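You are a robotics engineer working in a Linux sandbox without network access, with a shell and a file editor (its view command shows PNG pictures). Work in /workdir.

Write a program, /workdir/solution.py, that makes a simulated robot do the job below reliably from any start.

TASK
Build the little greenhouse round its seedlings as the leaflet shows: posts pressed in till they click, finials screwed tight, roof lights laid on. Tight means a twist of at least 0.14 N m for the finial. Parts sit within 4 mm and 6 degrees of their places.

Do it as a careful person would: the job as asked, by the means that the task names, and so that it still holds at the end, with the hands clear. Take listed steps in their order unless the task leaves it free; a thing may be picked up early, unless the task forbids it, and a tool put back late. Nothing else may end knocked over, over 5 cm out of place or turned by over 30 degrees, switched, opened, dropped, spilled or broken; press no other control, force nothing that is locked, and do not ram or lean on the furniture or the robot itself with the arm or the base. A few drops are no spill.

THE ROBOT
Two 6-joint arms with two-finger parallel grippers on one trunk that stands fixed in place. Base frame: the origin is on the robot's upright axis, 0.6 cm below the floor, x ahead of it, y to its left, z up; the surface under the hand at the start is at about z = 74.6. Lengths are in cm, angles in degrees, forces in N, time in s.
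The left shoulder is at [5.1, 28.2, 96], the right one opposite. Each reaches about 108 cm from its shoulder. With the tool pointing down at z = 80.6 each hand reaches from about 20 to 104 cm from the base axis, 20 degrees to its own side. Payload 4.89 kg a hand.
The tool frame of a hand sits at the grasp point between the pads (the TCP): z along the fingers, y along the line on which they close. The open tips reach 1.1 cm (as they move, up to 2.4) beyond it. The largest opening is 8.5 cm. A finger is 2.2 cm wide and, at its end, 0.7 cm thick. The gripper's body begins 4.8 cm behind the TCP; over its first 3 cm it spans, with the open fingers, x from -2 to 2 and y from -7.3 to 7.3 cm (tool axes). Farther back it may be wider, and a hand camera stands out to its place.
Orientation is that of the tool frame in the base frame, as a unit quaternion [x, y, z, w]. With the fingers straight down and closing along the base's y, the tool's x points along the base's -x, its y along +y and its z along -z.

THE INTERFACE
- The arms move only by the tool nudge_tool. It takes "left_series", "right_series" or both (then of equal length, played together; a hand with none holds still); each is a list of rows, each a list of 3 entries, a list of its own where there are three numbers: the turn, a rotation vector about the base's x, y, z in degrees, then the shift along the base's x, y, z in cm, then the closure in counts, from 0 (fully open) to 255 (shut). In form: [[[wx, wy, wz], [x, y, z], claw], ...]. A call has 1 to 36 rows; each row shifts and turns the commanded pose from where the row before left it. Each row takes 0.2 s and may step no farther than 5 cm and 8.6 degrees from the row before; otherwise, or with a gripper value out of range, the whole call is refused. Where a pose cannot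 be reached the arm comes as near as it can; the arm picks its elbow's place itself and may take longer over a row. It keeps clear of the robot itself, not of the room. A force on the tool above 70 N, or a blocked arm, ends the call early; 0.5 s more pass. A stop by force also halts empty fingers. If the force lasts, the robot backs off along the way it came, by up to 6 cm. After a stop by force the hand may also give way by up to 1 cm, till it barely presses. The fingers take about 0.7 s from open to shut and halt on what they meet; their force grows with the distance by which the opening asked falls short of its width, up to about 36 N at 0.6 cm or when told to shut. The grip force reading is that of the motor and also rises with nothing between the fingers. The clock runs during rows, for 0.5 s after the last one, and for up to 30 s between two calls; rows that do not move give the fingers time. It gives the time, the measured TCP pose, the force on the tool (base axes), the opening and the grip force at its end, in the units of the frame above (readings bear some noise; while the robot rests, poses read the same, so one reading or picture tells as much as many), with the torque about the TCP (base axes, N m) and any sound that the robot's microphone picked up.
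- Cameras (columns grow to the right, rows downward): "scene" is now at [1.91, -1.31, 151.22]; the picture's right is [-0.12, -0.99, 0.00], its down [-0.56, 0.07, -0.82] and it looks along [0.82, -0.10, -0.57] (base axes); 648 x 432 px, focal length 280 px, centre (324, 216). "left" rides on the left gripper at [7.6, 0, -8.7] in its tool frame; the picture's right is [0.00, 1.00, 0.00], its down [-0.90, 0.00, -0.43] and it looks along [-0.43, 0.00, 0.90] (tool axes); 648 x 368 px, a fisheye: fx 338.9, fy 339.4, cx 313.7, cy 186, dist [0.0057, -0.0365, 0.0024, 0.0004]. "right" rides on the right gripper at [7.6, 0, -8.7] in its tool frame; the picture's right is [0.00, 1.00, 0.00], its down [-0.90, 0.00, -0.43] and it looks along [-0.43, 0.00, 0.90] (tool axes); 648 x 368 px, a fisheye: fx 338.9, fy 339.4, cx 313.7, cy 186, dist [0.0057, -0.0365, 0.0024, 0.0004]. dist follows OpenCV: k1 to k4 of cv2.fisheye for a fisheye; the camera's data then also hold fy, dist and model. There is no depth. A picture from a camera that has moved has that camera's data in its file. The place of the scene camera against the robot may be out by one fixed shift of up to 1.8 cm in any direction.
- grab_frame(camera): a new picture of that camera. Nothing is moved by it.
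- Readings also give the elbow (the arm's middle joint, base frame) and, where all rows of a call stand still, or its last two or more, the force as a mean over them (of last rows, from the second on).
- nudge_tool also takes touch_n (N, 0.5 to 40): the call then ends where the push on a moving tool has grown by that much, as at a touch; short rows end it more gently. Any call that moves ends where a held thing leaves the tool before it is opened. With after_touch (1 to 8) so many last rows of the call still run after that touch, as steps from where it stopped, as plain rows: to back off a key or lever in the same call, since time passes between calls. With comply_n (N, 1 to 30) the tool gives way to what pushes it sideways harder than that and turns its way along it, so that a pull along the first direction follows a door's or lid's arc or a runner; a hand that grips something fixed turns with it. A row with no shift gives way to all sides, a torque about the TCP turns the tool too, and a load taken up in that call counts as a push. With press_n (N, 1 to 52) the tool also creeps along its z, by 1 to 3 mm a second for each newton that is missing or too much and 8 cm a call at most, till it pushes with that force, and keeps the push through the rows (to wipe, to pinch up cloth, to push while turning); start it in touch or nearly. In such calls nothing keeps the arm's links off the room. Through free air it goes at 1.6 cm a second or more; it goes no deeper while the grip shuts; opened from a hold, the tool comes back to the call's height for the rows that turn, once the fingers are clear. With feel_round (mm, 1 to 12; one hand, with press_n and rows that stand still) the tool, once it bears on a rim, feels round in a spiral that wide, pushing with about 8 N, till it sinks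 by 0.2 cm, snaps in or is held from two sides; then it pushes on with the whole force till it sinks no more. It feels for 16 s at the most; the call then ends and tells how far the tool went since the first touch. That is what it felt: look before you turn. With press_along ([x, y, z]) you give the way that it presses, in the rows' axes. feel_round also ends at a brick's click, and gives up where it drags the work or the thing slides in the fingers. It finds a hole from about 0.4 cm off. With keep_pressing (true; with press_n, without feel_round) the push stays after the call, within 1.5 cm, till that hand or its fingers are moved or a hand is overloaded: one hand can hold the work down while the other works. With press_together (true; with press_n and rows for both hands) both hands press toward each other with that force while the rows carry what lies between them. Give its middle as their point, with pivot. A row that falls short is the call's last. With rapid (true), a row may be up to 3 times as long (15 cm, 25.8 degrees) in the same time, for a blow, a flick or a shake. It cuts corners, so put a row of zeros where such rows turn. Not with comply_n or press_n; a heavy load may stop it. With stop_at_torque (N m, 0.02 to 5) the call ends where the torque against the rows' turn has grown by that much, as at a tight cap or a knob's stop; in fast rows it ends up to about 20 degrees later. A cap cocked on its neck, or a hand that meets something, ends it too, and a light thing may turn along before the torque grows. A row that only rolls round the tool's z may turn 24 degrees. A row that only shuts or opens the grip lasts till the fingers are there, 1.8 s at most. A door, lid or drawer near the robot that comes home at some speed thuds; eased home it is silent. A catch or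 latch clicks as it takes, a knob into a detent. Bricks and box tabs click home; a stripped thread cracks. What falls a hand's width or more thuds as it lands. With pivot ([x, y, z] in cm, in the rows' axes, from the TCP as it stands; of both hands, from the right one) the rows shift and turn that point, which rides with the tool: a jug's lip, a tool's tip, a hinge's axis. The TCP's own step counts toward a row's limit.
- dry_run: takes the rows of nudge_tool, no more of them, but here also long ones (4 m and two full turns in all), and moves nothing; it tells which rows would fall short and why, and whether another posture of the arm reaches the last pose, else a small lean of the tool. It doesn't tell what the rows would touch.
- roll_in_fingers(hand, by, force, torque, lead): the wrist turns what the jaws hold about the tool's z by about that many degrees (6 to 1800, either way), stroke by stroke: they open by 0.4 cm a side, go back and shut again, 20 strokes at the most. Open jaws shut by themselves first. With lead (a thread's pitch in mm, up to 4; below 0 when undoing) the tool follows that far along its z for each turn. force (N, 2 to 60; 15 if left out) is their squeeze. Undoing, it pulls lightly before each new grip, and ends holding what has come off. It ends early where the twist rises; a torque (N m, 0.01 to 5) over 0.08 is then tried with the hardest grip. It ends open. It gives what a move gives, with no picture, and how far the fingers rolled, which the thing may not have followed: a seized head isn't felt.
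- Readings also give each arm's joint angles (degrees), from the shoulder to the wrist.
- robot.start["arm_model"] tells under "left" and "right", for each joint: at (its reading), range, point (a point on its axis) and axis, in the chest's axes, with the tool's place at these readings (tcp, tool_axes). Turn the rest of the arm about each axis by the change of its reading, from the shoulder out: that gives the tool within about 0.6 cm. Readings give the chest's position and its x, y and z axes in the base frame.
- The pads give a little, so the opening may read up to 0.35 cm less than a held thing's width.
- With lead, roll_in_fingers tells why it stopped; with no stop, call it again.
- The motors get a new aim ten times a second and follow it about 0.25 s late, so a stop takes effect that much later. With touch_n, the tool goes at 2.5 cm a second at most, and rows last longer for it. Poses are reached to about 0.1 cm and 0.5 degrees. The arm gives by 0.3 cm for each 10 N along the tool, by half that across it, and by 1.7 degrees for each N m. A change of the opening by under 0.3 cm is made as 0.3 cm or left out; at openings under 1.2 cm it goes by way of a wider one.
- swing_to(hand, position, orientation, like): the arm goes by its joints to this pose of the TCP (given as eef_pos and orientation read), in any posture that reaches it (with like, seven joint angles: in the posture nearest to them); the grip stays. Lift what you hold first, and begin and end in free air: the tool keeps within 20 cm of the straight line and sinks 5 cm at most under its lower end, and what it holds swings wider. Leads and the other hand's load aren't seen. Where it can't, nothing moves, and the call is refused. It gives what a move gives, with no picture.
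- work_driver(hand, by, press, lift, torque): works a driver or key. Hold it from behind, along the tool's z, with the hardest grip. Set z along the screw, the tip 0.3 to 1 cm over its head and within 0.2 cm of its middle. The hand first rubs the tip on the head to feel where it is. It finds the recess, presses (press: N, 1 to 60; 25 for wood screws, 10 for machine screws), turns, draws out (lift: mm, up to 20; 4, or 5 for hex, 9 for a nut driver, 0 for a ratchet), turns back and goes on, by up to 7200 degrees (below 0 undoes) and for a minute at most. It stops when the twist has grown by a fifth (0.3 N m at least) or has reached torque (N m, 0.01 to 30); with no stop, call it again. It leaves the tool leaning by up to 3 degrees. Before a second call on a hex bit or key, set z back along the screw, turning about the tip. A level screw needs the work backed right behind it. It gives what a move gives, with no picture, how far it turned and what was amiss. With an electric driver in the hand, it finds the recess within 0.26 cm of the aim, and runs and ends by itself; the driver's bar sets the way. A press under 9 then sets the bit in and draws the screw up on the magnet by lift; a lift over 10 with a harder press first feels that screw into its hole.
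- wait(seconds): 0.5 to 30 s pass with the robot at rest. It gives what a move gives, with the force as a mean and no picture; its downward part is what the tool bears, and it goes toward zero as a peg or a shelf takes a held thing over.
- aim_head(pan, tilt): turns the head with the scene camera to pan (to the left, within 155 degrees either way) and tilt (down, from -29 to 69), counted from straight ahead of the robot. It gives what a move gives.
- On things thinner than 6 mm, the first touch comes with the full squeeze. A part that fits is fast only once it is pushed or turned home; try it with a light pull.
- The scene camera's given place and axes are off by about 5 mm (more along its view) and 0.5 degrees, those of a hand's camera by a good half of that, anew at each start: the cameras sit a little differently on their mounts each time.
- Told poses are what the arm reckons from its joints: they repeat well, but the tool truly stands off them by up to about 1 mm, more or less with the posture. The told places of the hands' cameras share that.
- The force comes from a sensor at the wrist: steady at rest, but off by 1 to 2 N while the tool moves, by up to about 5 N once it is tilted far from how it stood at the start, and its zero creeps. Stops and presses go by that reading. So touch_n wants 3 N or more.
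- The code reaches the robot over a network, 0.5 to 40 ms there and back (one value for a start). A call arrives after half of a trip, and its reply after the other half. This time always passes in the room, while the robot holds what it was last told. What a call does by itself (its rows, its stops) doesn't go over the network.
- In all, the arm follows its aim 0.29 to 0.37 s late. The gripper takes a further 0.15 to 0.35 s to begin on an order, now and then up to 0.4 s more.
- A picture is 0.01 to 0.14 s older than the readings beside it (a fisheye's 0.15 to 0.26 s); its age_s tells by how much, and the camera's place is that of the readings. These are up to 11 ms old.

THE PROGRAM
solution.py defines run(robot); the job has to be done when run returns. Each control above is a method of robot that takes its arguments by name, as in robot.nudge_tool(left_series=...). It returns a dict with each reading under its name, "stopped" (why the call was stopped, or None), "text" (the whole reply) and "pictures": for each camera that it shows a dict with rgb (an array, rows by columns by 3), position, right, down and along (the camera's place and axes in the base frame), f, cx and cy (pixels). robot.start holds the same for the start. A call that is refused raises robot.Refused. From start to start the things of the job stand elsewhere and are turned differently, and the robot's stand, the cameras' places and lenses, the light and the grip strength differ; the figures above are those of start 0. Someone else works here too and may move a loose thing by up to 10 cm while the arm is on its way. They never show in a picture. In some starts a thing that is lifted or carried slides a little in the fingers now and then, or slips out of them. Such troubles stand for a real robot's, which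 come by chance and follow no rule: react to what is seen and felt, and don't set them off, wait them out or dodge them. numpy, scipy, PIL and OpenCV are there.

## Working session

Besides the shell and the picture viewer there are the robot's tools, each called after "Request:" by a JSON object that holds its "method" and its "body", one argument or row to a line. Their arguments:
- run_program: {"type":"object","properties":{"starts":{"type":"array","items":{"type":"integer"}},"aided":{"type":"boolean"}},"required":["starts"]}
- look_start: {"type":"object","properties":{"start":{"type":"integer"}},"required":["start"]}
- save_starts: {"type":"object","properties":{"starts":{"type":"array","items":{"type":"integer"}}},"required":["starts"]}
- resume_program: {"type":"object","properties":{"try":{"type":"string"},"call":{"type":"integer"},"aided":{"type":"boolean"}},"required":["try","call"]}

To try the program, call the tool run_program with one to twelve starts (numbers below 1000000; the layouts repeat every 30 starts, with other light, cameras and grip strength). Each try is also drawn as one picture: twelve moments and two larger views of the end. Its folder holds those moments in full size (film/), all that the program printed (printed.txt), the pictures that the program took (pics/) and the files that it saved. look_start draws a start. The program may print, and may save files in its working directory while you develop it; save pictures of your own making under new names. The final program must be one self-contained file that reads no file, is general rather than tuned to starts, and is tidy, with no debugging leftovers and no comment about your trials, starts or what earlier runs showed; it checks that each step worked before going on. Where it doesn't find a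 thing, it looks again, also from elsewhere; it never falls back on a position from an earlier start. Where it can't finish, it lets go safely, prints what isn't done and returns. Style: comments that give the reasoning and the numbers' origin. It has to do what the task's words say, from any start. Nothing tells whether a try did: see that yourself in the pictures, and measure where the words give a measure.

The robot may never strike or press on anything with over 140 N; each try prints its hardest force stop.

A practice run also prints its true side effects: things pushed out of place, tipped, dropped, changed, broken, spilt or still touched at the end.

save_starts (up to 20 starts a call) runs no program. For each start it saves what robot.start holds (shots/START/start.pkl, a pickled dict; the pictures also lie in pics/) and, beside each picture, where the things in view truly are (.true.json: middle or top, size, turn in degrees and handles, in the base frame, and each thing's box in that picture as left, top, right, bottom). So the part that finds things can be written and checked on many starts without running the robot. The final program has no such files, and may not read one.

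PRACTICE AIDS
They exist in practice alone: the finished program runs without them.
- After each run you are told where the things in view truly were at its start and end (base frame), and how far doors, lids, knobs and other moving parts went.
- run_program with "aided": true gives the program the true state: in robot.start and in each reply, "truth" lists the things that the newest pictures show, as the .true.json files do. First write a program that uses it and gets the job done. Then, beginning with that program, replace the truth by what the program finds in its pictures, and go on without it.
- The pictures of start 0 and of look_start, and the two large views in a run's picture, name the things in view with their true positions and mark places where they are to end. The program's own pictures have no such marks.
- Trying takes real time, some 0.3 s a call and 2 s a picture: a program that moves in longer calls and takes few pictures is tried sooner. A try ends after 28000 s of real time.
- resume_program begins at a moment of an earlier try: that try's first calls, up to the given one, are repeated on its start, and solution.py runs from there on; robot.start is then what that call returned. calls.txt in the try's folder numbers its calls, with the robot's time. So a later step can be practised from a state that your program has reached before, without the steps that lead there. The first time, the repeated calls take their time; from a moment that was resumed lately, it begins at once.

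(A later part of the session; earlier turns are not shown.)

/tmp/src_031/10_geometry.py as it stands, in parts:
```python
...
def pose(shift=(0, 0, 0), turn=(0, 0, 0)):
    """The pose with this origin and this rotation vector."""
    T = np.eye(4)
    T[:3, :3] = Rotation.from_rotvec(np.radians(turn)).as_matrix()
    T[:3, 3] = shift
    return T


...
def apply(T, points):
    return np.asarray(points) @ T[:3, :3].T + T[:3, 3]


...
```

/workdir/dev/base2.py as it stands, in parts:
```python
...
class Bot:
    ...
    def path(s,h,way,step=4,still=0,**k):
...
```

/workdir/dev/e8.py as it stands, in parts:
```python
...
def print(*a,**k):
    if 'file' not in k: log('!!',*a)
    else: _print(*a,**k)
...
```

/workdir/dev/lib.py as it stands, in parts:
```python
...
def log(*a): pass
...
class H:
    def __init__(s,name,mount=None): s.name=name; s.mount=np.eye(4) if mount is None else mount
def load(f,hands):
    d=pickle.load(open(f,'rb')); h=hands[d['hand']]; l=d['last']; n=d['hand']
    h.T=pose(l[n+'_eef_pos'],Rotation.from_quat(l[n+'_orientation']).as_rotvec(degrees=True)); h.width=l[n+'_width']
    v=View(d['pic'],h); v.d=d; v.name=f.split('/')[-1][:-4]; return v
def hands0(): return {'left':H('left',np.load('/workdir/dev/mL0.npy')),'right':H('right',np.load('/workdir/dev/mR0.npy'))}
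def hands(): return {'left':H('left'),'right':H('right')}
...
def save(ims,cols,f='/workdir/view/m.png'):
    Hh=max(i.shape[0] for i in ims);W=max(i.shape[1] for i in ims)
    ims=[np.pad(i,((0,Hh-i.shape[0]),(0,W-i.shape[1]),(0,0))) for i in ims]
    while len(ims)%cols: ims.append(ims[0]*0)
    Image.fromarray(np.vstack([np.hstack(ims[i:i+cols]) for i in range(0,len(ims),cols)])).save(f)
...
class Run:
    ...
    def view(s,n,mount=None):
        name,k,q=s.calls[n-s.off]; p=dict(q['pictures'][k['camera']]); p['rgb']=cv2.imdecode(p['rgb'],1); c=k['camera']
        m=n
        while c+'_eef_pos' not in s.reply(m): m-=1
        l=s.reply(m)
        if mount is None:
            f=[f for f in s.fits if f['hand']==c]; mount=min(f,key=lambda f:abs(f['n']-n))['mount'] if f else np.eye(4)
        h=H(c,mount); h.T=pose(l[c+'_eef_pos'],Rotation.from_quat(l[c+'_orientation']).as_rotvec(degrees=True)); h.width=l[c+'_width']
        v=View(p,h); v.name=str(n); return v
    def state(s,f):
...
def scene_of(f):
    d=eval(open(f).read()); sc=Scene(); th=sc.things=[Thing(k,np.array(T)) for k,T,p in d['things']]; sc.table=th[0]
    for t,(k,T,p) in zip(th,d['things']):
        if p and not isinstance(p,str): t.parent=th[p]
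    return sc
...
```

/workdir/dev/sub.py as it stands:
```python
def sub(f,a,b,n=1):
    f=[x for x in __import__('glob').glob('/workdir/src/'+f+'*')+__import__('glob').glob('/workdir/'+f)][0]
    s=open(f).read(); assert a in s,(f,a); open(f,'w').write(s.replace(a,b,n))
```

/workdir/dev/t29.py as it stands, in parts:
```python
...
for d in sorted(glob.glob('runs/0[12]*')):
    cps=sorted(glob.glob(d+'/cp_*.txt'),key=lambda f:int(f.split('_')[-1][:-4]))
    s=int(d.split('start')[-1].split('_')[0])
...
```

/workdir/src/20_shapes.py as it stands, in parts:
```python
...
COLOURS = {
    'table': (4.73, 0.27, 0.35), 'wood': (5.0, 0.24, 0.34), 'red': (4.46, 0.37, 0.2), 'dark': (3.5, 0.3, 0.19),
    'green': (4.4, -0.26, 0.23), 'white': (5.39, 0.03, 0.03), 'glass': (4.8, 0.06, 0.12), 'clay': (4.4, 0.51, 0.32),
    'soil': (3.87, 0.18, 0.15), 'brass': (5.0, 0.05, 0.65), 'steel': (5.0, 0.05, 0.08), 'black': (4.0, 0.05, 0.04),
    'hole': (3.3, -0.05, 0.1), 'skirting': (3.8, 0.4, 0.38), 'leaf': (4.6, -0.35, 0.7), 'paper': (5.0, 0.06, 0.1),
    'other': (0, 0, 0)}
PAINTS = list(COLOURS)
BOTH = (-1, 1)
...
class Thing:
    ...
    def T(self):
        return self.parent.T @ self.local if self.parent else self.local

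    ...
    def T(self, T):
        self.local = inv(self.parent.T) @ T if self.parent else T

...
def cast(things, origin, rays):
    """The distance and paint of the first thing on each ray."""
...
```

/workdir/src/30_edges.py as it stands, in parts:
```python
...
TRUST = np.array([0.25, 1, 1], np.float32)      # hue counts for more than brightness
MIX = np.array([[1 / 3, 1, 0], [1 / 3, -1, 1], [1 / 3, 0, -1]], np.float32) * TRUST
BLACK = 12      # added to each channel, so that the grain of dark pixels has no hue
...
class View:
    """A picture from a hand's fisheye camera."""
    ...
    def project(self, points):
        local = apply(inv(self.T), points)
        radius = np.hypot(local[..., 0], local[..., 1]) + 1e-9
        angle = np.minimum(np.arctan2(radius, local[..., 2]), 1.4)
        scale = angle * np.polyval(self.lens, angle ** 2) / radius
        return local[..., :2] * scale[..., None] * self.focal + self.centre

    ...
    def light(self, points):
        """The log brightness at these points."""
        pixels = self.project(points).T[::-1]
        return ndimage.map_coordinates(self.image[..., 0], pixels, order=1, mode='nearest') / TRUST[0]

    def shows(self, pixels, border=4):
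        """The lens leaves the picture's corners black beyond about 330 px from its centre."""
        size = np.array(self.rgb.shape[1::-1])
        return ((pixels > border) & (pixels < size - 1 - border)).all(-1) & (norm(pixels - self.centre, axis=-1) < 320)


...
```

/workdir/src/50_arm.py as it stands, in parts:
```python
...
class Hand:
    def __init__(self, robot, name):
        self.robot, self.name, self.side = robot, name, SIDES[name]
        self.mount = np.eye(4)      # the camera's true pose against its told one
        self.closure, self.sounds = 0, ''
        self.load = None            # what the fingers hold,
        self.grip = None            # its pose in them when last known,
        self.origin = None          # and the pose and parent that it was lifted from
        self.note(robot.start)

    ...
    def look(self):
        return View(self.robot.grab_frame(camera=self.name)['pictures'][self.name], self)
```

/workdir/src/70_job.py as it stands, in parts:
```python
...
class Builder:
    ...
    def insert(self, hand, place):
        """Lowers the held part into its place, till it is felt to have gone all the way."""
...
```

View /workdir/view/m.png

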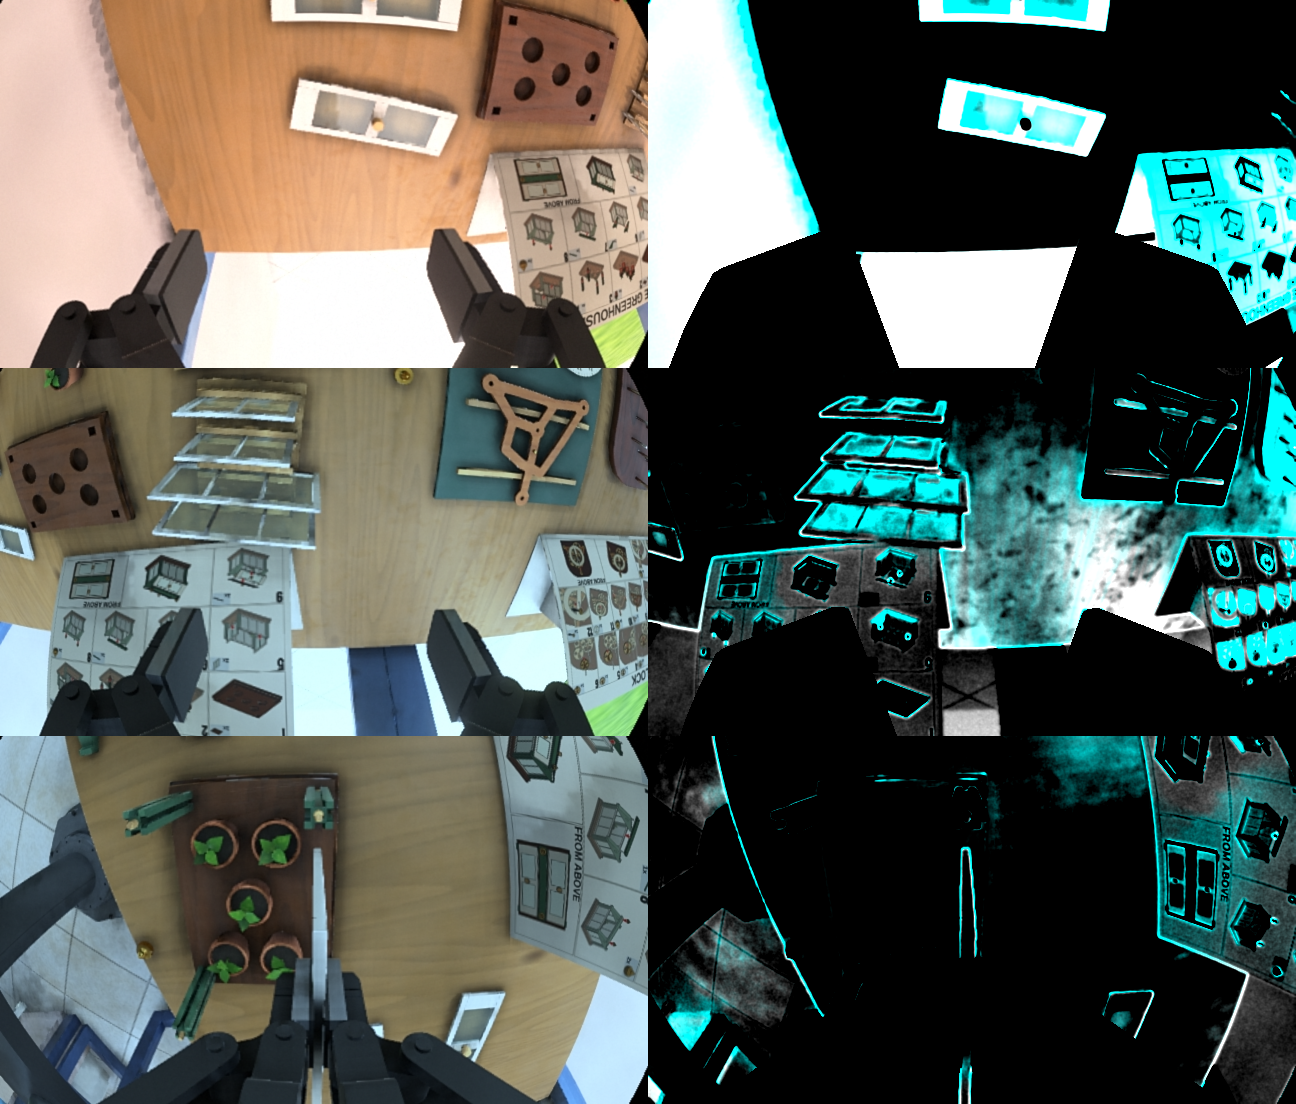

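```bash
cd /workdir && cat > dev/t46.py <<'EOF'
# colour cast: table (by geometry) vs fingers, per start and camera
import sys; sys.path.insert(0,'/workdir/dev')
from lib import *
out={}
pix=np.moveaxis(np.mgrid[4:368:8,4:648:8][::-1],0,-1).reshape(-1,2)
for d in sorted(glob.glob('/workdir/runs/0[123]*_start*'),reverse=True):
    s=int(d.split('start')[-1])
    if s in out: continue
    cps=sorted((int(f.split('_')[-1][:-4]) for f in glob.glob(d+'/cp_*.txt')))
    if len(cps)<2 or cps[0]!=0: continue
    try: r=Run(d.split('/')[-1]); sc=scene_of(d+'/cp_%d.txt'%cps[1])
    except Exception as e: continue
    rows=[]
    for n in range(1,24):
        if r.calls[n-r.off][0]!='grab_frame': continue
        v=r.view(n); raw=cv2.GaussianBlur(v.rgb.astype(np.float32),(0,0),.7)[pix[:,1],pix[:,0]]
        rays=v.rays(pix); dep,paint=cast([v.fingers,*sc.things],v.T[:3,3],rays); fd,fp=cast([v.fingers],v.T[:3,3],rays); ok=v.shows(pix)
        f=lambda m:np.median(raw[m&ok],0)
        rows.append((v.hand.name,n,f(paint==0),f(fp==PAINTS.index('black')),f(np.isfinite(fd)),np.median(v.image[pix[:,1],pix[:,0]][(paint==0)&ok],0)/TRUST,v.rgb[::2,::2].copy()))
    out[s]=rows
pickle.dump(out,open('/tmp/casts.pkl','wb')); print(len(out))
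EOF
time python dev/t46.py && python - <<'EOF'
import sys; sys.path.insert(0,'/workdir/dev')
from lib import *
o=pickle.load(open('/tmp/casts.pkl','rb')); M=MIX/TRUST
A=[]
for s,rows in o.items():
    for h in ('left','right'):
        R=[x for x in rows if x[0]==h]
        A.append([s,*np.median([np.log(x[2]+12)@M for x in R],0),*np.median([np.log(x[3]+1)@M for x in R],0),*np.median([np.log(x[4]+1)@M for x in R],0),np.max([abs(x[5]-COLOURS['table'])[1:].max() for x in R])])
A=np.array(A); print(np.percentile(A,[0,2,10,50,90,98,100],axis=0)); print(A.std(0)); print(A[np.argsort(-A[:,-1])[:12]])
for k in (2,3):
    for j in (3,6):
        p=np.polyfit(A[:,k+j],A[:,k],1); e=A[:,k]-np.polyval(p,A[:,k+j]); print(k,j,p,e.std(),abs(e).max())
EOF
```

```text
98
[[  0.      4.469   0.049   0.236   3.555  -0.204  -0.096   3.319  -0.207  -0.072   0.005]
 [  1.9     4.644   0.224   0.316   3.784  -0.012  -0.008   3.579  -0.009  -0.001   0.007]
 [  9.5     4.739   0.245   0.344   3.887   0.017   0.019   3.666   0.03    0.02    0.008]
 [182.      4.816   0.276   0.37    3.996   0.056   0.052   3.786   0.083   0.057   0.013]
 [295.5     4.917   0.304   0.396   4.123   0.088   0.084   3.918   0.123   0.094   0.02 ]
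 [316.2     4.98    0.321   0.41    4.19    0.11    0.101   4.004   0.145   0.121   0.027]
 [319.      5.037   0.336   0.428   4.265   0.14    0.126   4.069   0.162   0.146   0.233]]
[97.524  0.078  0.028  0.023  0.101  0.034  0.028  0.106  0.042  0.031  0.016]
[[311.      4.775   0.049   0.236   3.928  -0.204  -0.096   3.774  -0.207  -0.072   0.233]
 [259.      4.825   0.236   0.312   4.028   0.007  -0.002   3.87    0.069   0.03    0.038]
 [135.      4.469   0.248   0.328   3.555   0.01   -0.007   3.319   0.048   0.008   0.031]
 [183.      4.78    0.195   0.352   3.883  -0.057   0.026   3.796  -0.033   0.016   0.027]
 [252.      4.802   0.269   0.343   3.988   0.042   0.016   3.771   0.1     0.035   0.027]
 [311.      4.858   0.333   0.389   3.95    0.14    0.098   3.691   0.131   0.083   0.027]
 [228.      4.794   0.239   0.337   3.895   0.013   0.01    3.815   0.051   0.002   0.026]
 [ 14.      4.779   0.258   0.349   3.909   0.038   0.015   3.698   0.046   0.01    0.023]
 [226.      4.902   0.252   0.342   4.177   0.033   0.019   3.855   0.034   0.021   0.023]
 [224.      4.794   0.284   0.373   3.873   0.079   0.051   3.702   0.093   0.049   0.022]
 [162.      4.92    0.242   0.363   4.153   0.011   0.032   3.957   0.053   0.066   0.022]
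 [127.      4.742   0.257   0.328   3.935   0.039   0.016   3.741   0.047   0.03    0.022]]
2 3 [0.774 0.232] 0.008593531528665847 0.02872602636953514
2 6 [0.572 0.229] 0.014437517707208794 0.06195421708186756
3 3 [0.725 0.332] 0.010171209557273466 0.027697549982918568
3 6 [0.581 0.335] 0.013533401148930743 0.05783268265773289
real	0m39.819s
user	0m34.534s
sys	0m2.306s
```

```bash
cd /workdir && python - <<'EOF'
import sys; sys.path.insert(0,'dev')
from sub import sub
sub('30',"""        # The table top serves as the grey card for exposure and colour cast.
""","""        # The black pads tell the colour cast roughly; the table top then tells it well, and the exposure too.
        pads = itertools.product([0.97], (hand.width / 2 + 0.4) * np.array(BOTH), np.linspace(-1, 0.8, 20))
        pad = np.median(self.colours(apply(hand.T, list(pads))), axis=0)
        self.image[..., 1:] -= (pad - COLOURS['black'])[1:]
""")
sub('30','''    def light(self, points):
        """The log brightness at these points."""
        pixels = self.project(points).T[::-1]
        return ndimage.map_coordinates(self.image[..., 0], pixels, order=1, mode='nearest') / TRUST[0]
''','''    def colours(self, points):
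        pixels = self.project(points)[None].astype(np.float32)
        return cv2.remap(self.image, pixels, None, cv2.INTER_LINEAR, borderMode=cv2.BORDER_REPLICATE)[0] / TRUST
''')
sub('60',"np.median(view.light(apply(T, points)))","np.median(view.colours(apply(T, points))[:, 0])")
EOF
cat > dev/t47.py <<'EOF'
import sys; sys.path.insert(0,'/workdir/dev')
from lib import *
for name in sys.argv[1:]:
    r=Run(name); E=[]
    for n in range(1,len(r.calls)):
        if r.calls[n-r.off][0]!='grab_frame': continue
        v=r.view(n); h=v.hand
        pads = itertools.product([0.97], (h.width / 2 + 0.4) * np.array(BOTH), np.linspace(-1, 0.8, 20))
        E.append([n,*(np.median(v.colours(apply(h.T,list(pads))),0)-COLOURS['black'])])
    E=np.array(E); print(name,len(E),E.mean(0)[1:],E.min(0)[1:],E.max(0)[1:])
EOF
python dev/t47.py 031_start311 031_start303 031_start307 031_start314 031_start316 028_start280 028_start227
```

```text
031_start311 251 [ 0.384 -0.006  0.012] [ 0.024 -0.061 -0.075] [0.944 0.061 0.085]
031_start303 113 [ 0.414 -0.01  -0.01 ] [-0.025 -0.066 -0.072] [0.782 0.066 0.094]
031_start307 169 [ 0.424 -0.005 -0.007] [ 0.084 -0.065 -0.084] [0.977 0.074 0.097]
031_start314 127 [ 0.473 -0.005 -0.005] [ 0.095 -0.054 -0.087] [0.983 0.076 0.068]
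031_start316 130 [ 0.459 -0.006  0.002] [ 0.026 -0.083 -0.096] [0.991 0.083 0.078]
028_start280 202 [ 0.433 -0.01   0.   ] [ 0.084 -0.052 -0.072] [1.045 0.064 0.091]
028_start227 123 [ 0.439  0.001 -0.003] [ 0.147 -0.065 -0.067] [0.88  0.072 0.085]
```

Request:
{"method": "save_starts", "body": {
  "starts": [330,331,332,333,334,335,336,337,338,339,340,341,342,343,344,345,346,347,348,349]
}}

```text
shots/330: start.pkl, pics/000_scene.true.json, pics/000_right.true.json, pics/000_left.true.json
shots/331: start.pkl, pics/000_scene.true.json, pics/000_right.true.json, pics/000_left.true.json
shots/332: start.pkl, pics/000_scene.true.json, pics/000_right.true.json, pics/000_left.true.json
shots/333: start.pkl, pics/000_scene.true.json, pics/000_right.true.json, pics/000_left.true.json
shots/334: start.pkl, pics/000_scene.true.json, pics/000_right.true.json, pics/000_left.true.json
shots/335: start.pkl, pics/000_scene.true.json, pics/000_right.true.json, pics/000_left.true.json
shots/336: start.pkl, pics/000_scene.true.json, pics/000_right.true.json, pics/000_left.true.json
shots/337: start.pkl, pics/000_scene.true.json, pics/000_right.true.json, pics/000_left.true.json
shots/338: start.pkl, pics/000_scene.true.json, pics/000_right.true.json, pics/000_left.true.json
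shots/339: start.pkl, pics/000_scene.true.json, pics/000_right.true.json, pics/000_left.true.json
shots/340: start.pkl, pics/000_scene.true.json, pics/000_right.true.json, pics/000_left.true.json
shots/341: start.pkl, pics/000_scene.true.json, pics/000_right.true.json, pics/000_left.true.json
shots/342: start.pkl, pics/000_scene.true.json, pics/000_right.true.json, pics/000_left.true.json
shots/343: start.pkl, pics/000_scene.true.json, pics/000_right.true.json, pics/000_left.true.json
shots/344: start.pkl, pics/000_scene.true.json, pics/000_right.true.json, pics/000_left.true.json
shots/345: start.pkl, pics/000_scene.true.json, pics/000_right.true.json, pics/000_left.true.json
shots/346: start.pkl, pics/000_scene.true.json, pics/000_right.true.json, pics/000_left.true.json
shots/347: start.pkl, pics/000_scene.true.json, pics/000_right.true.json, pics/000_left.true.json
shots/348: start.pkl, pics/000_scene.true.json, pics/000_right.true.json, pics/000_left.true.json
shots/349: start.pkl, pics/000_scene.true.json, pics/000_right.true.json, pics/000_left.true.json
```

```bash
cd /workdir && cat > dev/t47.py <<'EOF'
import sys; sys.path.insert(0,'/workdir/dev')
from lib import *
for name in sys.argv[1:]:
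    r=Run(name); E=[]
    for n in range(1,len(r.calls)):
        if r.calls[n-r.off][0]!='grab_frame': continue
        v=r.view(n); h=v.hand
        raw=np.log(cv2.GaussianBlur(v.rgb.astype(np.float32), (0, 0), 0.7) + BLACK) @ MIX
        tint=(raw-v.image)[100,100]/TRUST
        pads = [(0.97,i*(h.width/2+y),z) for i in BOTH for y in np.linspace(.15,.65,6) for z in np.linspace(-1, 0.8, 20)]
        E.append([n,h.name=='left',*(np.mean(v.colours(apply(h.T,pads)),0)-COLOURS['black'])[1:],*tint])
    E=np.array(E)
    for k in (0,1):
        F=E[E[:,1]==k]; print(name,k,len(F),'pad',F.mean(0)[2:4],F.min(0)[2:4],F.max(0)[2:4],'tint',F.min(0)[4:],F.max(0)[4:])
EOF
python dev/t47.py 031_start311 031_start303 031_start307 031_start314 031_start316
python - <<'EOF'
import sys; sys.path.insert(0,'/workdir/dev')
from lib import *
ims=[]
for s in range(330,350):
    d=pickle.load(open(f'/workdir/shots/{s}/start.pkl','rb'))
    for h in ('left','right'): ims.append(cv2.resize(np.ascontiguousarray(d['pictures'][h]['rgb']),None,fx=.25,fy=.25,interpolation=cv2.INTER_AREA))
save(ims,8)
EOF
```

```text
031_start311 0 103 pad [0.002 0.005] [-0.038 -0.047] [0.048 0.069] tint [-0.025  0.056  0.005] [0.279 0.082 0.07 ]
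031_start311 1 148 pad [-0.008  0.019] [-0.061 -0.072] [0.06  0.082] tint [-0.116 -0.227 -0.148] [ 0.218 -0.195 -0.077]
031_start303 0 78 pad [-0.004 -0.008] [-0.061 -0.065] [0.064 0.045] tint [-0.017 -0.024 -0.036] [0.38  0.029 0.071]
031_start303 1 35 pad [-0.016 -0.005] [-0.05 -0.07] [0.061 0.107] tint [-0.171 -0.028 -0.037] [0.147 0.    0.023]
031_start307 0 99 pad [-0.002 -0.01 ] [-0.045 -0.07 ] [0.065 0.062] tint [-0.06  -0.072 -0.093] [ 0.337 -0.025  0.005]
031_start307 1 70 pad [0.001 0.007] [-0.062 -0.081] [0.077 0.094] tint [-0.325  0.034 -0.005] [0.128 0.059 0.057]
031_start314 0 52 pad [ 0.    -0.011] [-0.04  -0.087] [0.063 0.066] tint [-0.098  0.005 -0.04 ] [0.263 0.046 0.045]
031_start314 1 75 pad [-0.004  0.003] [-0.051 -0.075] [0.073 0.069] tint [-0.142 -0.027 -0.056] [0.273 0.025 0.059]
031_start316 0 27 pad [0.015 0.021] [-0.038 -0.065] [0.062 0.083] tint [-0.166 -0.049 -0.105] [0.28  0.012 0.049]
031_start316 1 103 pad [-0.009  0.   ] [-0.08  -0.094] [0.087 0.068] tint [-0.53  -0.013 -0.054] [0.261 0.03  0.042]
```

View /workdir/view/m.png

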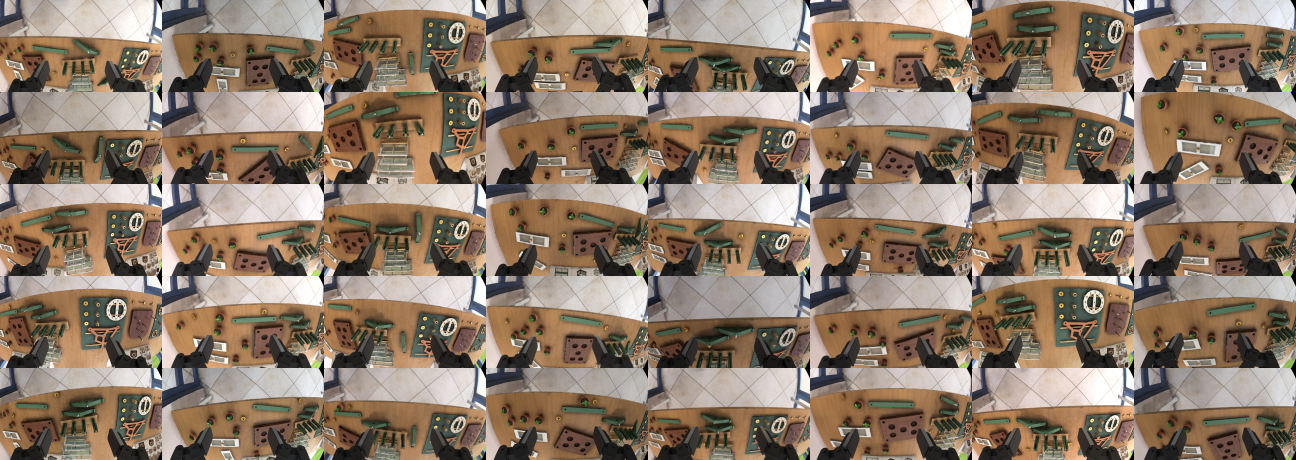

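```bash
cd /workdir && python - <<'EOF'
import sys; sys.path.insert(0,'dev')
from sub import sub
sub('30',"""        # The black pads tell the colour cast roughly; the table top then tells it well, and the exposure too.
        pads = itertools.product([0.97], (hand.width / 2 + 0.4) * np.array(BOTH), np.linspace(-1, 0.8, 20))
        pad = np.median(self.colours(apply(hand.T, list(pads))), axis=0)
        self.image[..., 1:] -= (pad - COLOURS['black'])[1:]
""","""        if hand.tint is None:       # the black pads tell it roughly
            pads = [(0.97, i * (hand.width / 2 + 0.4), z) for i in BOTH for z in np.linspace(-1, 0.8, 20)]
            hand.tint = (np.mean(self.colours(apply(hand.T, pads)), axis=0) - COLOURS['black']) * (0, 1, 1)
        self.image -= hand.tint
        # The table top serves as the grey card for the exposure and the rest of the colour cast.
""")
sub('50',"""        self.closure, self.sounds = 0, ''
""","""        self.tint = None            # and its colour cast
        self.closure, self.sounds = 0, ''
""")
sub('50',"# the camera's true pose against its told one","# the camera's true pose against its told one,")
sub('dev/lib.py',"s.name=name; s.mount","s.tint=None; s.name=name; s.mount")
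sub('dev/lib.py',"        v=View(p,h); v.name=str(n); return v","""        tints=s.__dict__.setdefault('tints',{})
        if c not in tints:
            tints[c]=None; tints[c]=s.view(next(i for i,x in enumerate(s.calls) if x[0]=='grab_frame' and x[1]['camera']==c)+s.off).hand.tint
        h.tint=tints[c]
        v=View(p,h); v.name=str(n); return v""")
EOF
python dev/t47.py 031_start311 031_start303 031_start316
```

```text
031_start311 0 103 pad [0.003 0.006] [-0.039 -0.051] [0.05  0.071] tint [-0.025  0.055  0.003] [0.282 0.081 0.069]
031_start311 1 148 pad [-0.007  0.022] [-0.062 -0.074] [0.06  0.094] tint [-0.115 -0.228 -0.153] [ 0.247 -0.195 -0.077]
031_start303 0 78 pad [-0.002 -0.003] [-0.062 -0.066] [0.067 0.051] tint [-0.012 -0.029 -0.036] [0.38  0.024 0.057]
031_start303 1 35 pad [-0.016 -0.005] [-0.05  -0.076] [0.063 0.113] tint [-0.16  -0.038 -0.053] [0.125 0.    0.023]
031_start316 0 27 pad [0.018 0.03 ] [-0.038 -0.062] [0.074 0.108] tint [-0.157 -0.055 -0.114] [0.306 0.011 0.046]
031_start316 1 103 pad [-0.009  0.   ] [-0.085 -0.098] [0.09  0.086] tint [-0.424 -0.021 -0.058] [0.259 0.029 0.044]
```

Request:
{"method": "save_starts", "body": {
  "starts": [360,361,362,363,364,365,366,367,368,369,370,371,372,373,374,375,376,377,378,379]
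}}

```text
shots/360: start.pkl, pics/000_scene.true.json, pics/000_right.true.json, pics/000_left.true.json
shots/361: start.pkl, pics/000_scene.true.json, pics/000_right.true.json, pics/000_left.true.json
shots/362: start.pkl, pics/000_scene.true.json, pics/000_right.true.json, pics/000_left.true.json
shots/363: start.pkl, pics/000_scene.true.json, pics/000_right.true.json, pics/000_left.true.json
shots/364: start.pkl, pics/000_scene.true.json, pics/000_right.true.json, pics/000_left.true.json
shots/365: start.pkl, pics/000_scene.true.json, pics/000_right.true.json, pics/000_left.true.json
shots/366: start.pkl, pics/000_scene.true.json, pics/000_right.true.json, pics/000_left.true.json
shots/367: start.pkl, pics/000_scene.true.json, pics/000_right.true.json, pics/000_left.true.json
shots/368: start.pkl, pics/000_scene.true.json, pics/000_right.true.json, pics/000_left.true.json
shots/369: start.pkl, pics/000_scene.true.json, pics/000_right.true.json, pics/000_left.true.json
shots/370: start.pkl, pics/000_scene.true.json, pics/000_right.true.json, pics/000_left.true.json
shots/371: start.pkl, pics/000_scene.true.json, pics/000_right.true.json, pics/000_left.true.json
shots/372: start.pkl, pics/000_scene.true.json, pics/000_right.true.json, pics/000_left.true.json
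shots/373: start.pkl, pics/000_scene.true.json, pics/000_right.true.json, pics/000_left.true.json
shots/374: start.pkl, pics/000_scene.true.json, pics/000_right.true.json, pics/000_left.true.json
shots/375: start.pkl, pics/000_scene.true.json, pics/000_right.true.json, pics/000_left.true.json
shots/376: start.pkl, pics/000_scene.true.json, pics/000_right.true.json, pics/000_left.true.json
shots/377: start.pkl, pics/000_scene.true.json, pics/000_right.true.json, pics/000_left.true.json
shots/378: start.pkl, pics/000_scene.true.json, pics/000_right.true.json, pics/000_left.true.json
shots/379: start.pkl, pics/000_scene.true.json, pics/000_right.true.json, pics/000_left.true.json
```

Request:
{"method": "save_starts", "body": {
  "starts": [390,391,392,393,394,395,396,397,398,399,400,401,402,403,404,405,406,407,408,409]
}}

```text
shots/390: start.pkl, pics/000_scene.true.json, pics/000_right.true.json, pics/000_left.true.json
shots/391: start.pkl, pics/000_scene.true.json, pics/000_right.true.json, pics/000_left.true.json
shots/392: start.pkl, pics/000_scene.true.json, pics/000_right.true.json, pics/000_left.true.json
shots/393: start.pkl, pics/000_scene.true.json, pics/000_right.true.json, pics/000_left.true.json
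shots/394: start.pkl, pics/000_scene.true.json, pics/000_right.true.json, pics/000_left.true.json
shots/395: start.pkl, pics/000_scene.true.json, pics/000_right.true.json, pics/000_left.true.json
shots/396: start.pkl, pics/000_scene.true.json, pics/000_right.true.json, pics/000_left.true.json
shots/397: start.pkl, pics/000_scene.true.json, pics/000_right.true.json, pics/000_left.true.json
shots/398: start.pkl, pics/000_scene.true.json, pics/000_right.true.json, pics/000_left.true.json
shots/399: start.pkl, pics/000_scene.true.json, pics/000_right.true.json, pics/000_left.true.json
shots/400: start.pkl, pics/000_scene.true.json, pics/000_right.true.json, pics/000_left.true.json
shots/401: start.pkl, pics/000_scene.true.json, pics/000_right.true.json, pics/000_left.true.json
shots/402: start.pkl, pics/000_scene.true.json, pics/000_right.true.json, pics/000_left.true.json
shots/403: start.pkl, pics/000_scene.true.json, pics/000_right.true.json, pics/000_left.true.json
shots/404: start.pkl, pics/000_scene.true.json, pics/000_right.true.json, pics/000_left.true.json
shots/405: start.pkl, pics/000_scene.true.json, pics/000_right.true.json, pics/000_left.true.json
shots/406: start.pkl, pics/000_scene.true.json, pics/000_right.true.json, pics/000_left.true.json
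shots/407: start.pkl, pics/000_scene.true.json, pics/000_right.true.json, pics/000_left.true.json
shots/408: start.pkl, pics/000_scene.true.json, pics/000_right.true.json, pics/000_left.true.json
shots/409: start.pkl, pics/000_scene.true.json, pics/000_right.true.json, pics/000_left.true.json
```

Request:
{"method": "save_starts", "body": {
  "starts": [420,421,422,423,424,425,426,427,428,429,430,431,432,433,434,435,436,437,438,439]
}}

```text
shots/420: start.pkl, pics/000_scene.true.json, pics/000_right.true.json, pics/000_left.true.json
shots/421: start.pkl, pics/000_scene.true.json, pics/000_right.true.json, pics/000_left.true.json
shots/422: start.pkl, pics/000_scene.true.json, pics/000_right.true.json, pics/000_left.true.json
shots/423: start.pkl, pics/000_scene.true.json, pics/000_right.true.json, pics/000_left.true.json
shots/424: start.pkl, pics/000_scene.true.json, pics/000_right.true.json, pics/000_left.true.json
shots/425: start.pkl, pics/000_scene.true.json, pics/000_right.true.json, pics/000_left.true.json
shots/426: start.pkl, pics/000_scene.true.json, pics/000_right.true.json, pics/000_left.true.json
shots/427: start.pkl, pics/000_scene.true.json, pics/000_right.true.json, pics/000_left.true.json
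shots/428: start.pkl, pics/000_scene.true.json, pics/000_right.true.json, pics/000_left.true.json
shots/429: start.pkl, pics/000_scene.true.json, pics/000_right.true.json, pics/000_left.true.json
shots/430: start.pkl, pics/000_scene.true.json, pics/000_right.true.json, pics/000_left.true.json
shots/431: start.pkl, pics/000_scene.true.json, pics/000_right.true.json, pics/000_left.true.json
shots/432: start.pkl, pics/000_scene.true.json, pics/000_right.true.json, pics/000_left.true.json
shots/433: start.pkl, pics/000_scene.true.json, pics/000_right.true.json, pics/000_left.true.json
shots/434: start.pkl, pics/000_scene.true.json, pics/000_right.true.json, pics/000_left.true.json
shots/435: start.pkl, pics/000_scene.true.json, pics/000_right.true.json, pics/000_left.true.json
shots/436: start.pkl, pics/000_scene.true.json, pics/000_right.true.json, pics/000_left.true.json
shots/437: start.pkl, pics/000_scene.true.json, pics/000_right.true.json, pics/000_left.true.json
shots/438: start.pkl, pics/000_scene.true.json, pics/000_right.true.json, pics/000_left.true.json
shots/439: start.pkl, pics/000_scene.true.json, pics/000_right.true.json, pics/000_left.true.json
```

Request:
{"method": "save_starts", "body": {
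  "starts": [600000,600001,600002,600003,600004,600005,600006,600007,600008,600009,600010,600011,600012,600013,600014,600015,600016,600017,600018,600019]
}}

```text
shots/600000: start.pkl, pics/000_scene.true.json, pics/000_right.true.json, pics/000_left.true.json
shots/600001: start.pkl, pics/000_scene.true.json, pics/000_right.true.json, pics/000_left.true.json
shots/600002: start.pkl, pics/000_scene.true.json, pics/000_right.true.json, pics/000_left.true.json
shots/600003: start.pkl, pics/000_scene.true.json, pics/000_right.true.json, pics/000_left.true.json
shots/600004: start.pkl, pics/000_scene.true.json, pics/000_right.true.json, pics/000_left.true.json
shots/600005: start.pkl, pics/000_scene.true.json, pics/000_right.true.json, pics/000_left.true.json
shots/600006: start.pkl, pics/000_scene.true.json, pics/000_right.true.json, pics/000_left.true.json
shots/600007: start.pkl, pics/000_scene.true.json, pics/000_right.true.json, pics/000_left.true.json
shots/600008: start.pkl, pics/000_scene.true.json, pics/000_right.true.json, pics/000_left.true.json
shots/600009: start.pkl, pics/000_scene.true.json, pics/000_right.true.json, pics/000_left.true.json
shots/600010: start.pkl, pics/000_scene.true.json, pics/000_right.true.json, pics/000_left.true.json
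shots/600011: start.pkl, pics/000_scene.true.json, pics/000_right.true.json, pics/000_left.true.json
shots/600012: start.pkl, pics/000_scene.true.json, pics/000_right.true.json, pics/000_left.true.json
shots/600013: start.pkl, pics/000_scene.true.json, pics/000_right.true.json, pics/000_left.true.json
shots/600014: start.pkl, pics/000_scene.true.json, pics/000_right.true.json, pics/000_left.true.json
shots/600015: start.pkl, pics/000_scene.true.json, pics/000_right.true.json, pics/000_left.true.json
shots/600016: start.pkl, pics/000_scene.true.json, pics/000_right.true.json, pics/000_left.true.json
shots/600017: start.pkl, pics/000_scene.true.json, pics/000_right.true.json, pics/000_left.true.json
shots/600018: start.pkl, pics/000_scene.true.json, pics/000_right.true.json, pics/000_left.true.json
shots/600019: start.pkl, pics/000_scene.true.json, pics/000_right.true.json, pics/000_left.true.json
```

```bash
cd /workdir && cat > dev/t48.py <<'EOF'
# camera quality over the saved starts: cast, exposure, grain, sharpness
import sys; sys.path.insert(0,'/workdir/dev')
from lib import *
A=[]
for f in glob.glob('/workdir/shots/*/start.pkl'):
    d=pickle.load(open(f,'rb')); s=int(f.split('/')[-2])
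    for k,c in enumerate(('left','right')):
        h=H(c); h.T=pose(d[c+'_eef_pos'],Rotation.from_quat(d[c+'_orientation']).as_rotvec(degrees=True)); h.width=d[c+'_width']
        v=View(d['pictures'][c],h); raw=np.log(cv2.GaussianBlur(v.rgb.astype(np.float32), (0, 0), 0.7) + BLACK) @ MIX
        tint=(raw-v.image)[100,100]/TRUST; g=v.rgb.astype(np.float32).mean(-1)[20:-20,100:-100]
        grain=np.median(abs(g-cv2.GaussianBlur(g,(0,0),1.5)))
        gr=lambda x:np.percentile(np.hypot(*np.gradient(x)),99.5)
        A.append([s,k,*tint,*(tint-h.tint)[1:],grain,gr(g)/gr(cv2.GaussianBlur(g,(0,0),2))])
A=np.array(A); print(len(A)); print(np.percentile(A[:,2:],[0,1,5,50,95,99,100],axis=0))
for j,nm in zip(range(2,9),'light red yellow dred dyellow grain sharp'.split()):
    o=np.argsort(A[:,j]); print(nm,[(int(A[i,0]),'lr'[int(A[i,1])],round(float(A[i,j]),2)) for i in [*o[:3],*o[-3:]]])
EOF
python dev/t48.py
```

```text
240
[[-0.221 -0.142 -0.109 -0.076 -0.119  0.789  1.744]
 [-0.208 -0.073 -0.078 -0.066 -0.082  0.859  1.8  ]
 [-0.08  -0.034 -0.037 -0.026 -0.05   0.957  1.878]
 [ 0.048  0.006  0.001  0.018 -0.001  1.322  2.259]
 [ 0.181  0.043  0.039  0.041  0.038  1.987  2.804]
 [ 0.238  0.073  0.064  0.046  0.046  2.078  2.948]
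 [ 0.26   0.08   0.076  0.047  0.068  2.137  3.007]]
light [(391, 'l', -0.22), (438, 'r', -0.22), (11, 'l', -0.21), (332, 'r', 0.25), (600004, 'r', 0.25), (408, 'r', 0.26)]
red [(439, 'r', -0.14), (399, 'l', -0.12), (600006, 'l', -0.08), (378, 'r', 0.08), (408, 'l', 0.08), (600001, 'l', 0.08)]
yellow [(439, 'r', -0.11), (600006, 'l', -0.09), (399, 'l', -0.09), (600001, 'l', 0.07), (600012, 'r', 0.07), (394, 'l', 0.08)]
dred [(11, 'r', -0.08), (6, 'r', -0.07), (376, 'r', -0.07), (398, 'r', 0.05), (396, 'l', 0.05), (342, 'r', 0.05)]
dyellow [(391, 'l', -0.12), (428, 'l', -0.09), (600011, 'r', -0.08), (400, 'r', 0.05), (12, 'r', 0.05), (405, 'r', 0.07)]
grain [(379, 'r', 0.79), (404, 'r', 0.8), (13, 'r', 0.83), (396, 'l', 2.09), (600014, 'l', 2.12), (331, 'l', 2.14)]
sharp [(371, 'r', 1.74), (13, 'r', 1.77), (14, 'l', 1.8), (438, 'l', 2.96), (399, 'l', 3.0), (426, 'l', 3.01)]
```

```bash
cd /workdir && python - <<'EOF'
import sys; sys.path.insert(0,'/workdir/dev')
from lib import *
ims=[]
for s,c in ((391,'left'),(428,'left'),(11,'right'),(600011,'right')):
    d=pickle.load(open(f'/workdir/shots/{s}/start.pkl','rb'))
    h=H(c); h.T=pose(d[c+'_eef_pos'],Rotation.from_quat(d[c+'_orientation']).as_rotvec(degrees=True)); h.width=d[c+'_width']
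    v=View(d['pictures'][c],h); raw=np.log(cv2.GaussianBlur(v.rgb.astype(np.float32), (0, 0), 0.7) + BLACK) @ MIX
    print(s,(raw-v.image)[100,100]/TRUST,h.tint); im=v.rgb.copy()
    for p in v.project(apply(h.T,[(0.97, i * (h.width / 2 + 0.4), z) for i in BOTH for z in np.linspace(-1, 0.8, 20)])): cv2.circle(im,tuple(p.astype(int)),1,(0,255,255),-1)
    ims.append(im[180:])
save(ims,2)
EOF
```

```text
391 [-0.221  0.029  0.024] [0.    0.07  0.143]
428 [-0.003 -0.003  0.029] [0.    0.036 0.115]
11 [0.017 0.016 0.001] [-0.     0.092  0.069]
600011 [ 0.162  0.018 -0.038] [0.    0.068 0.046]
```

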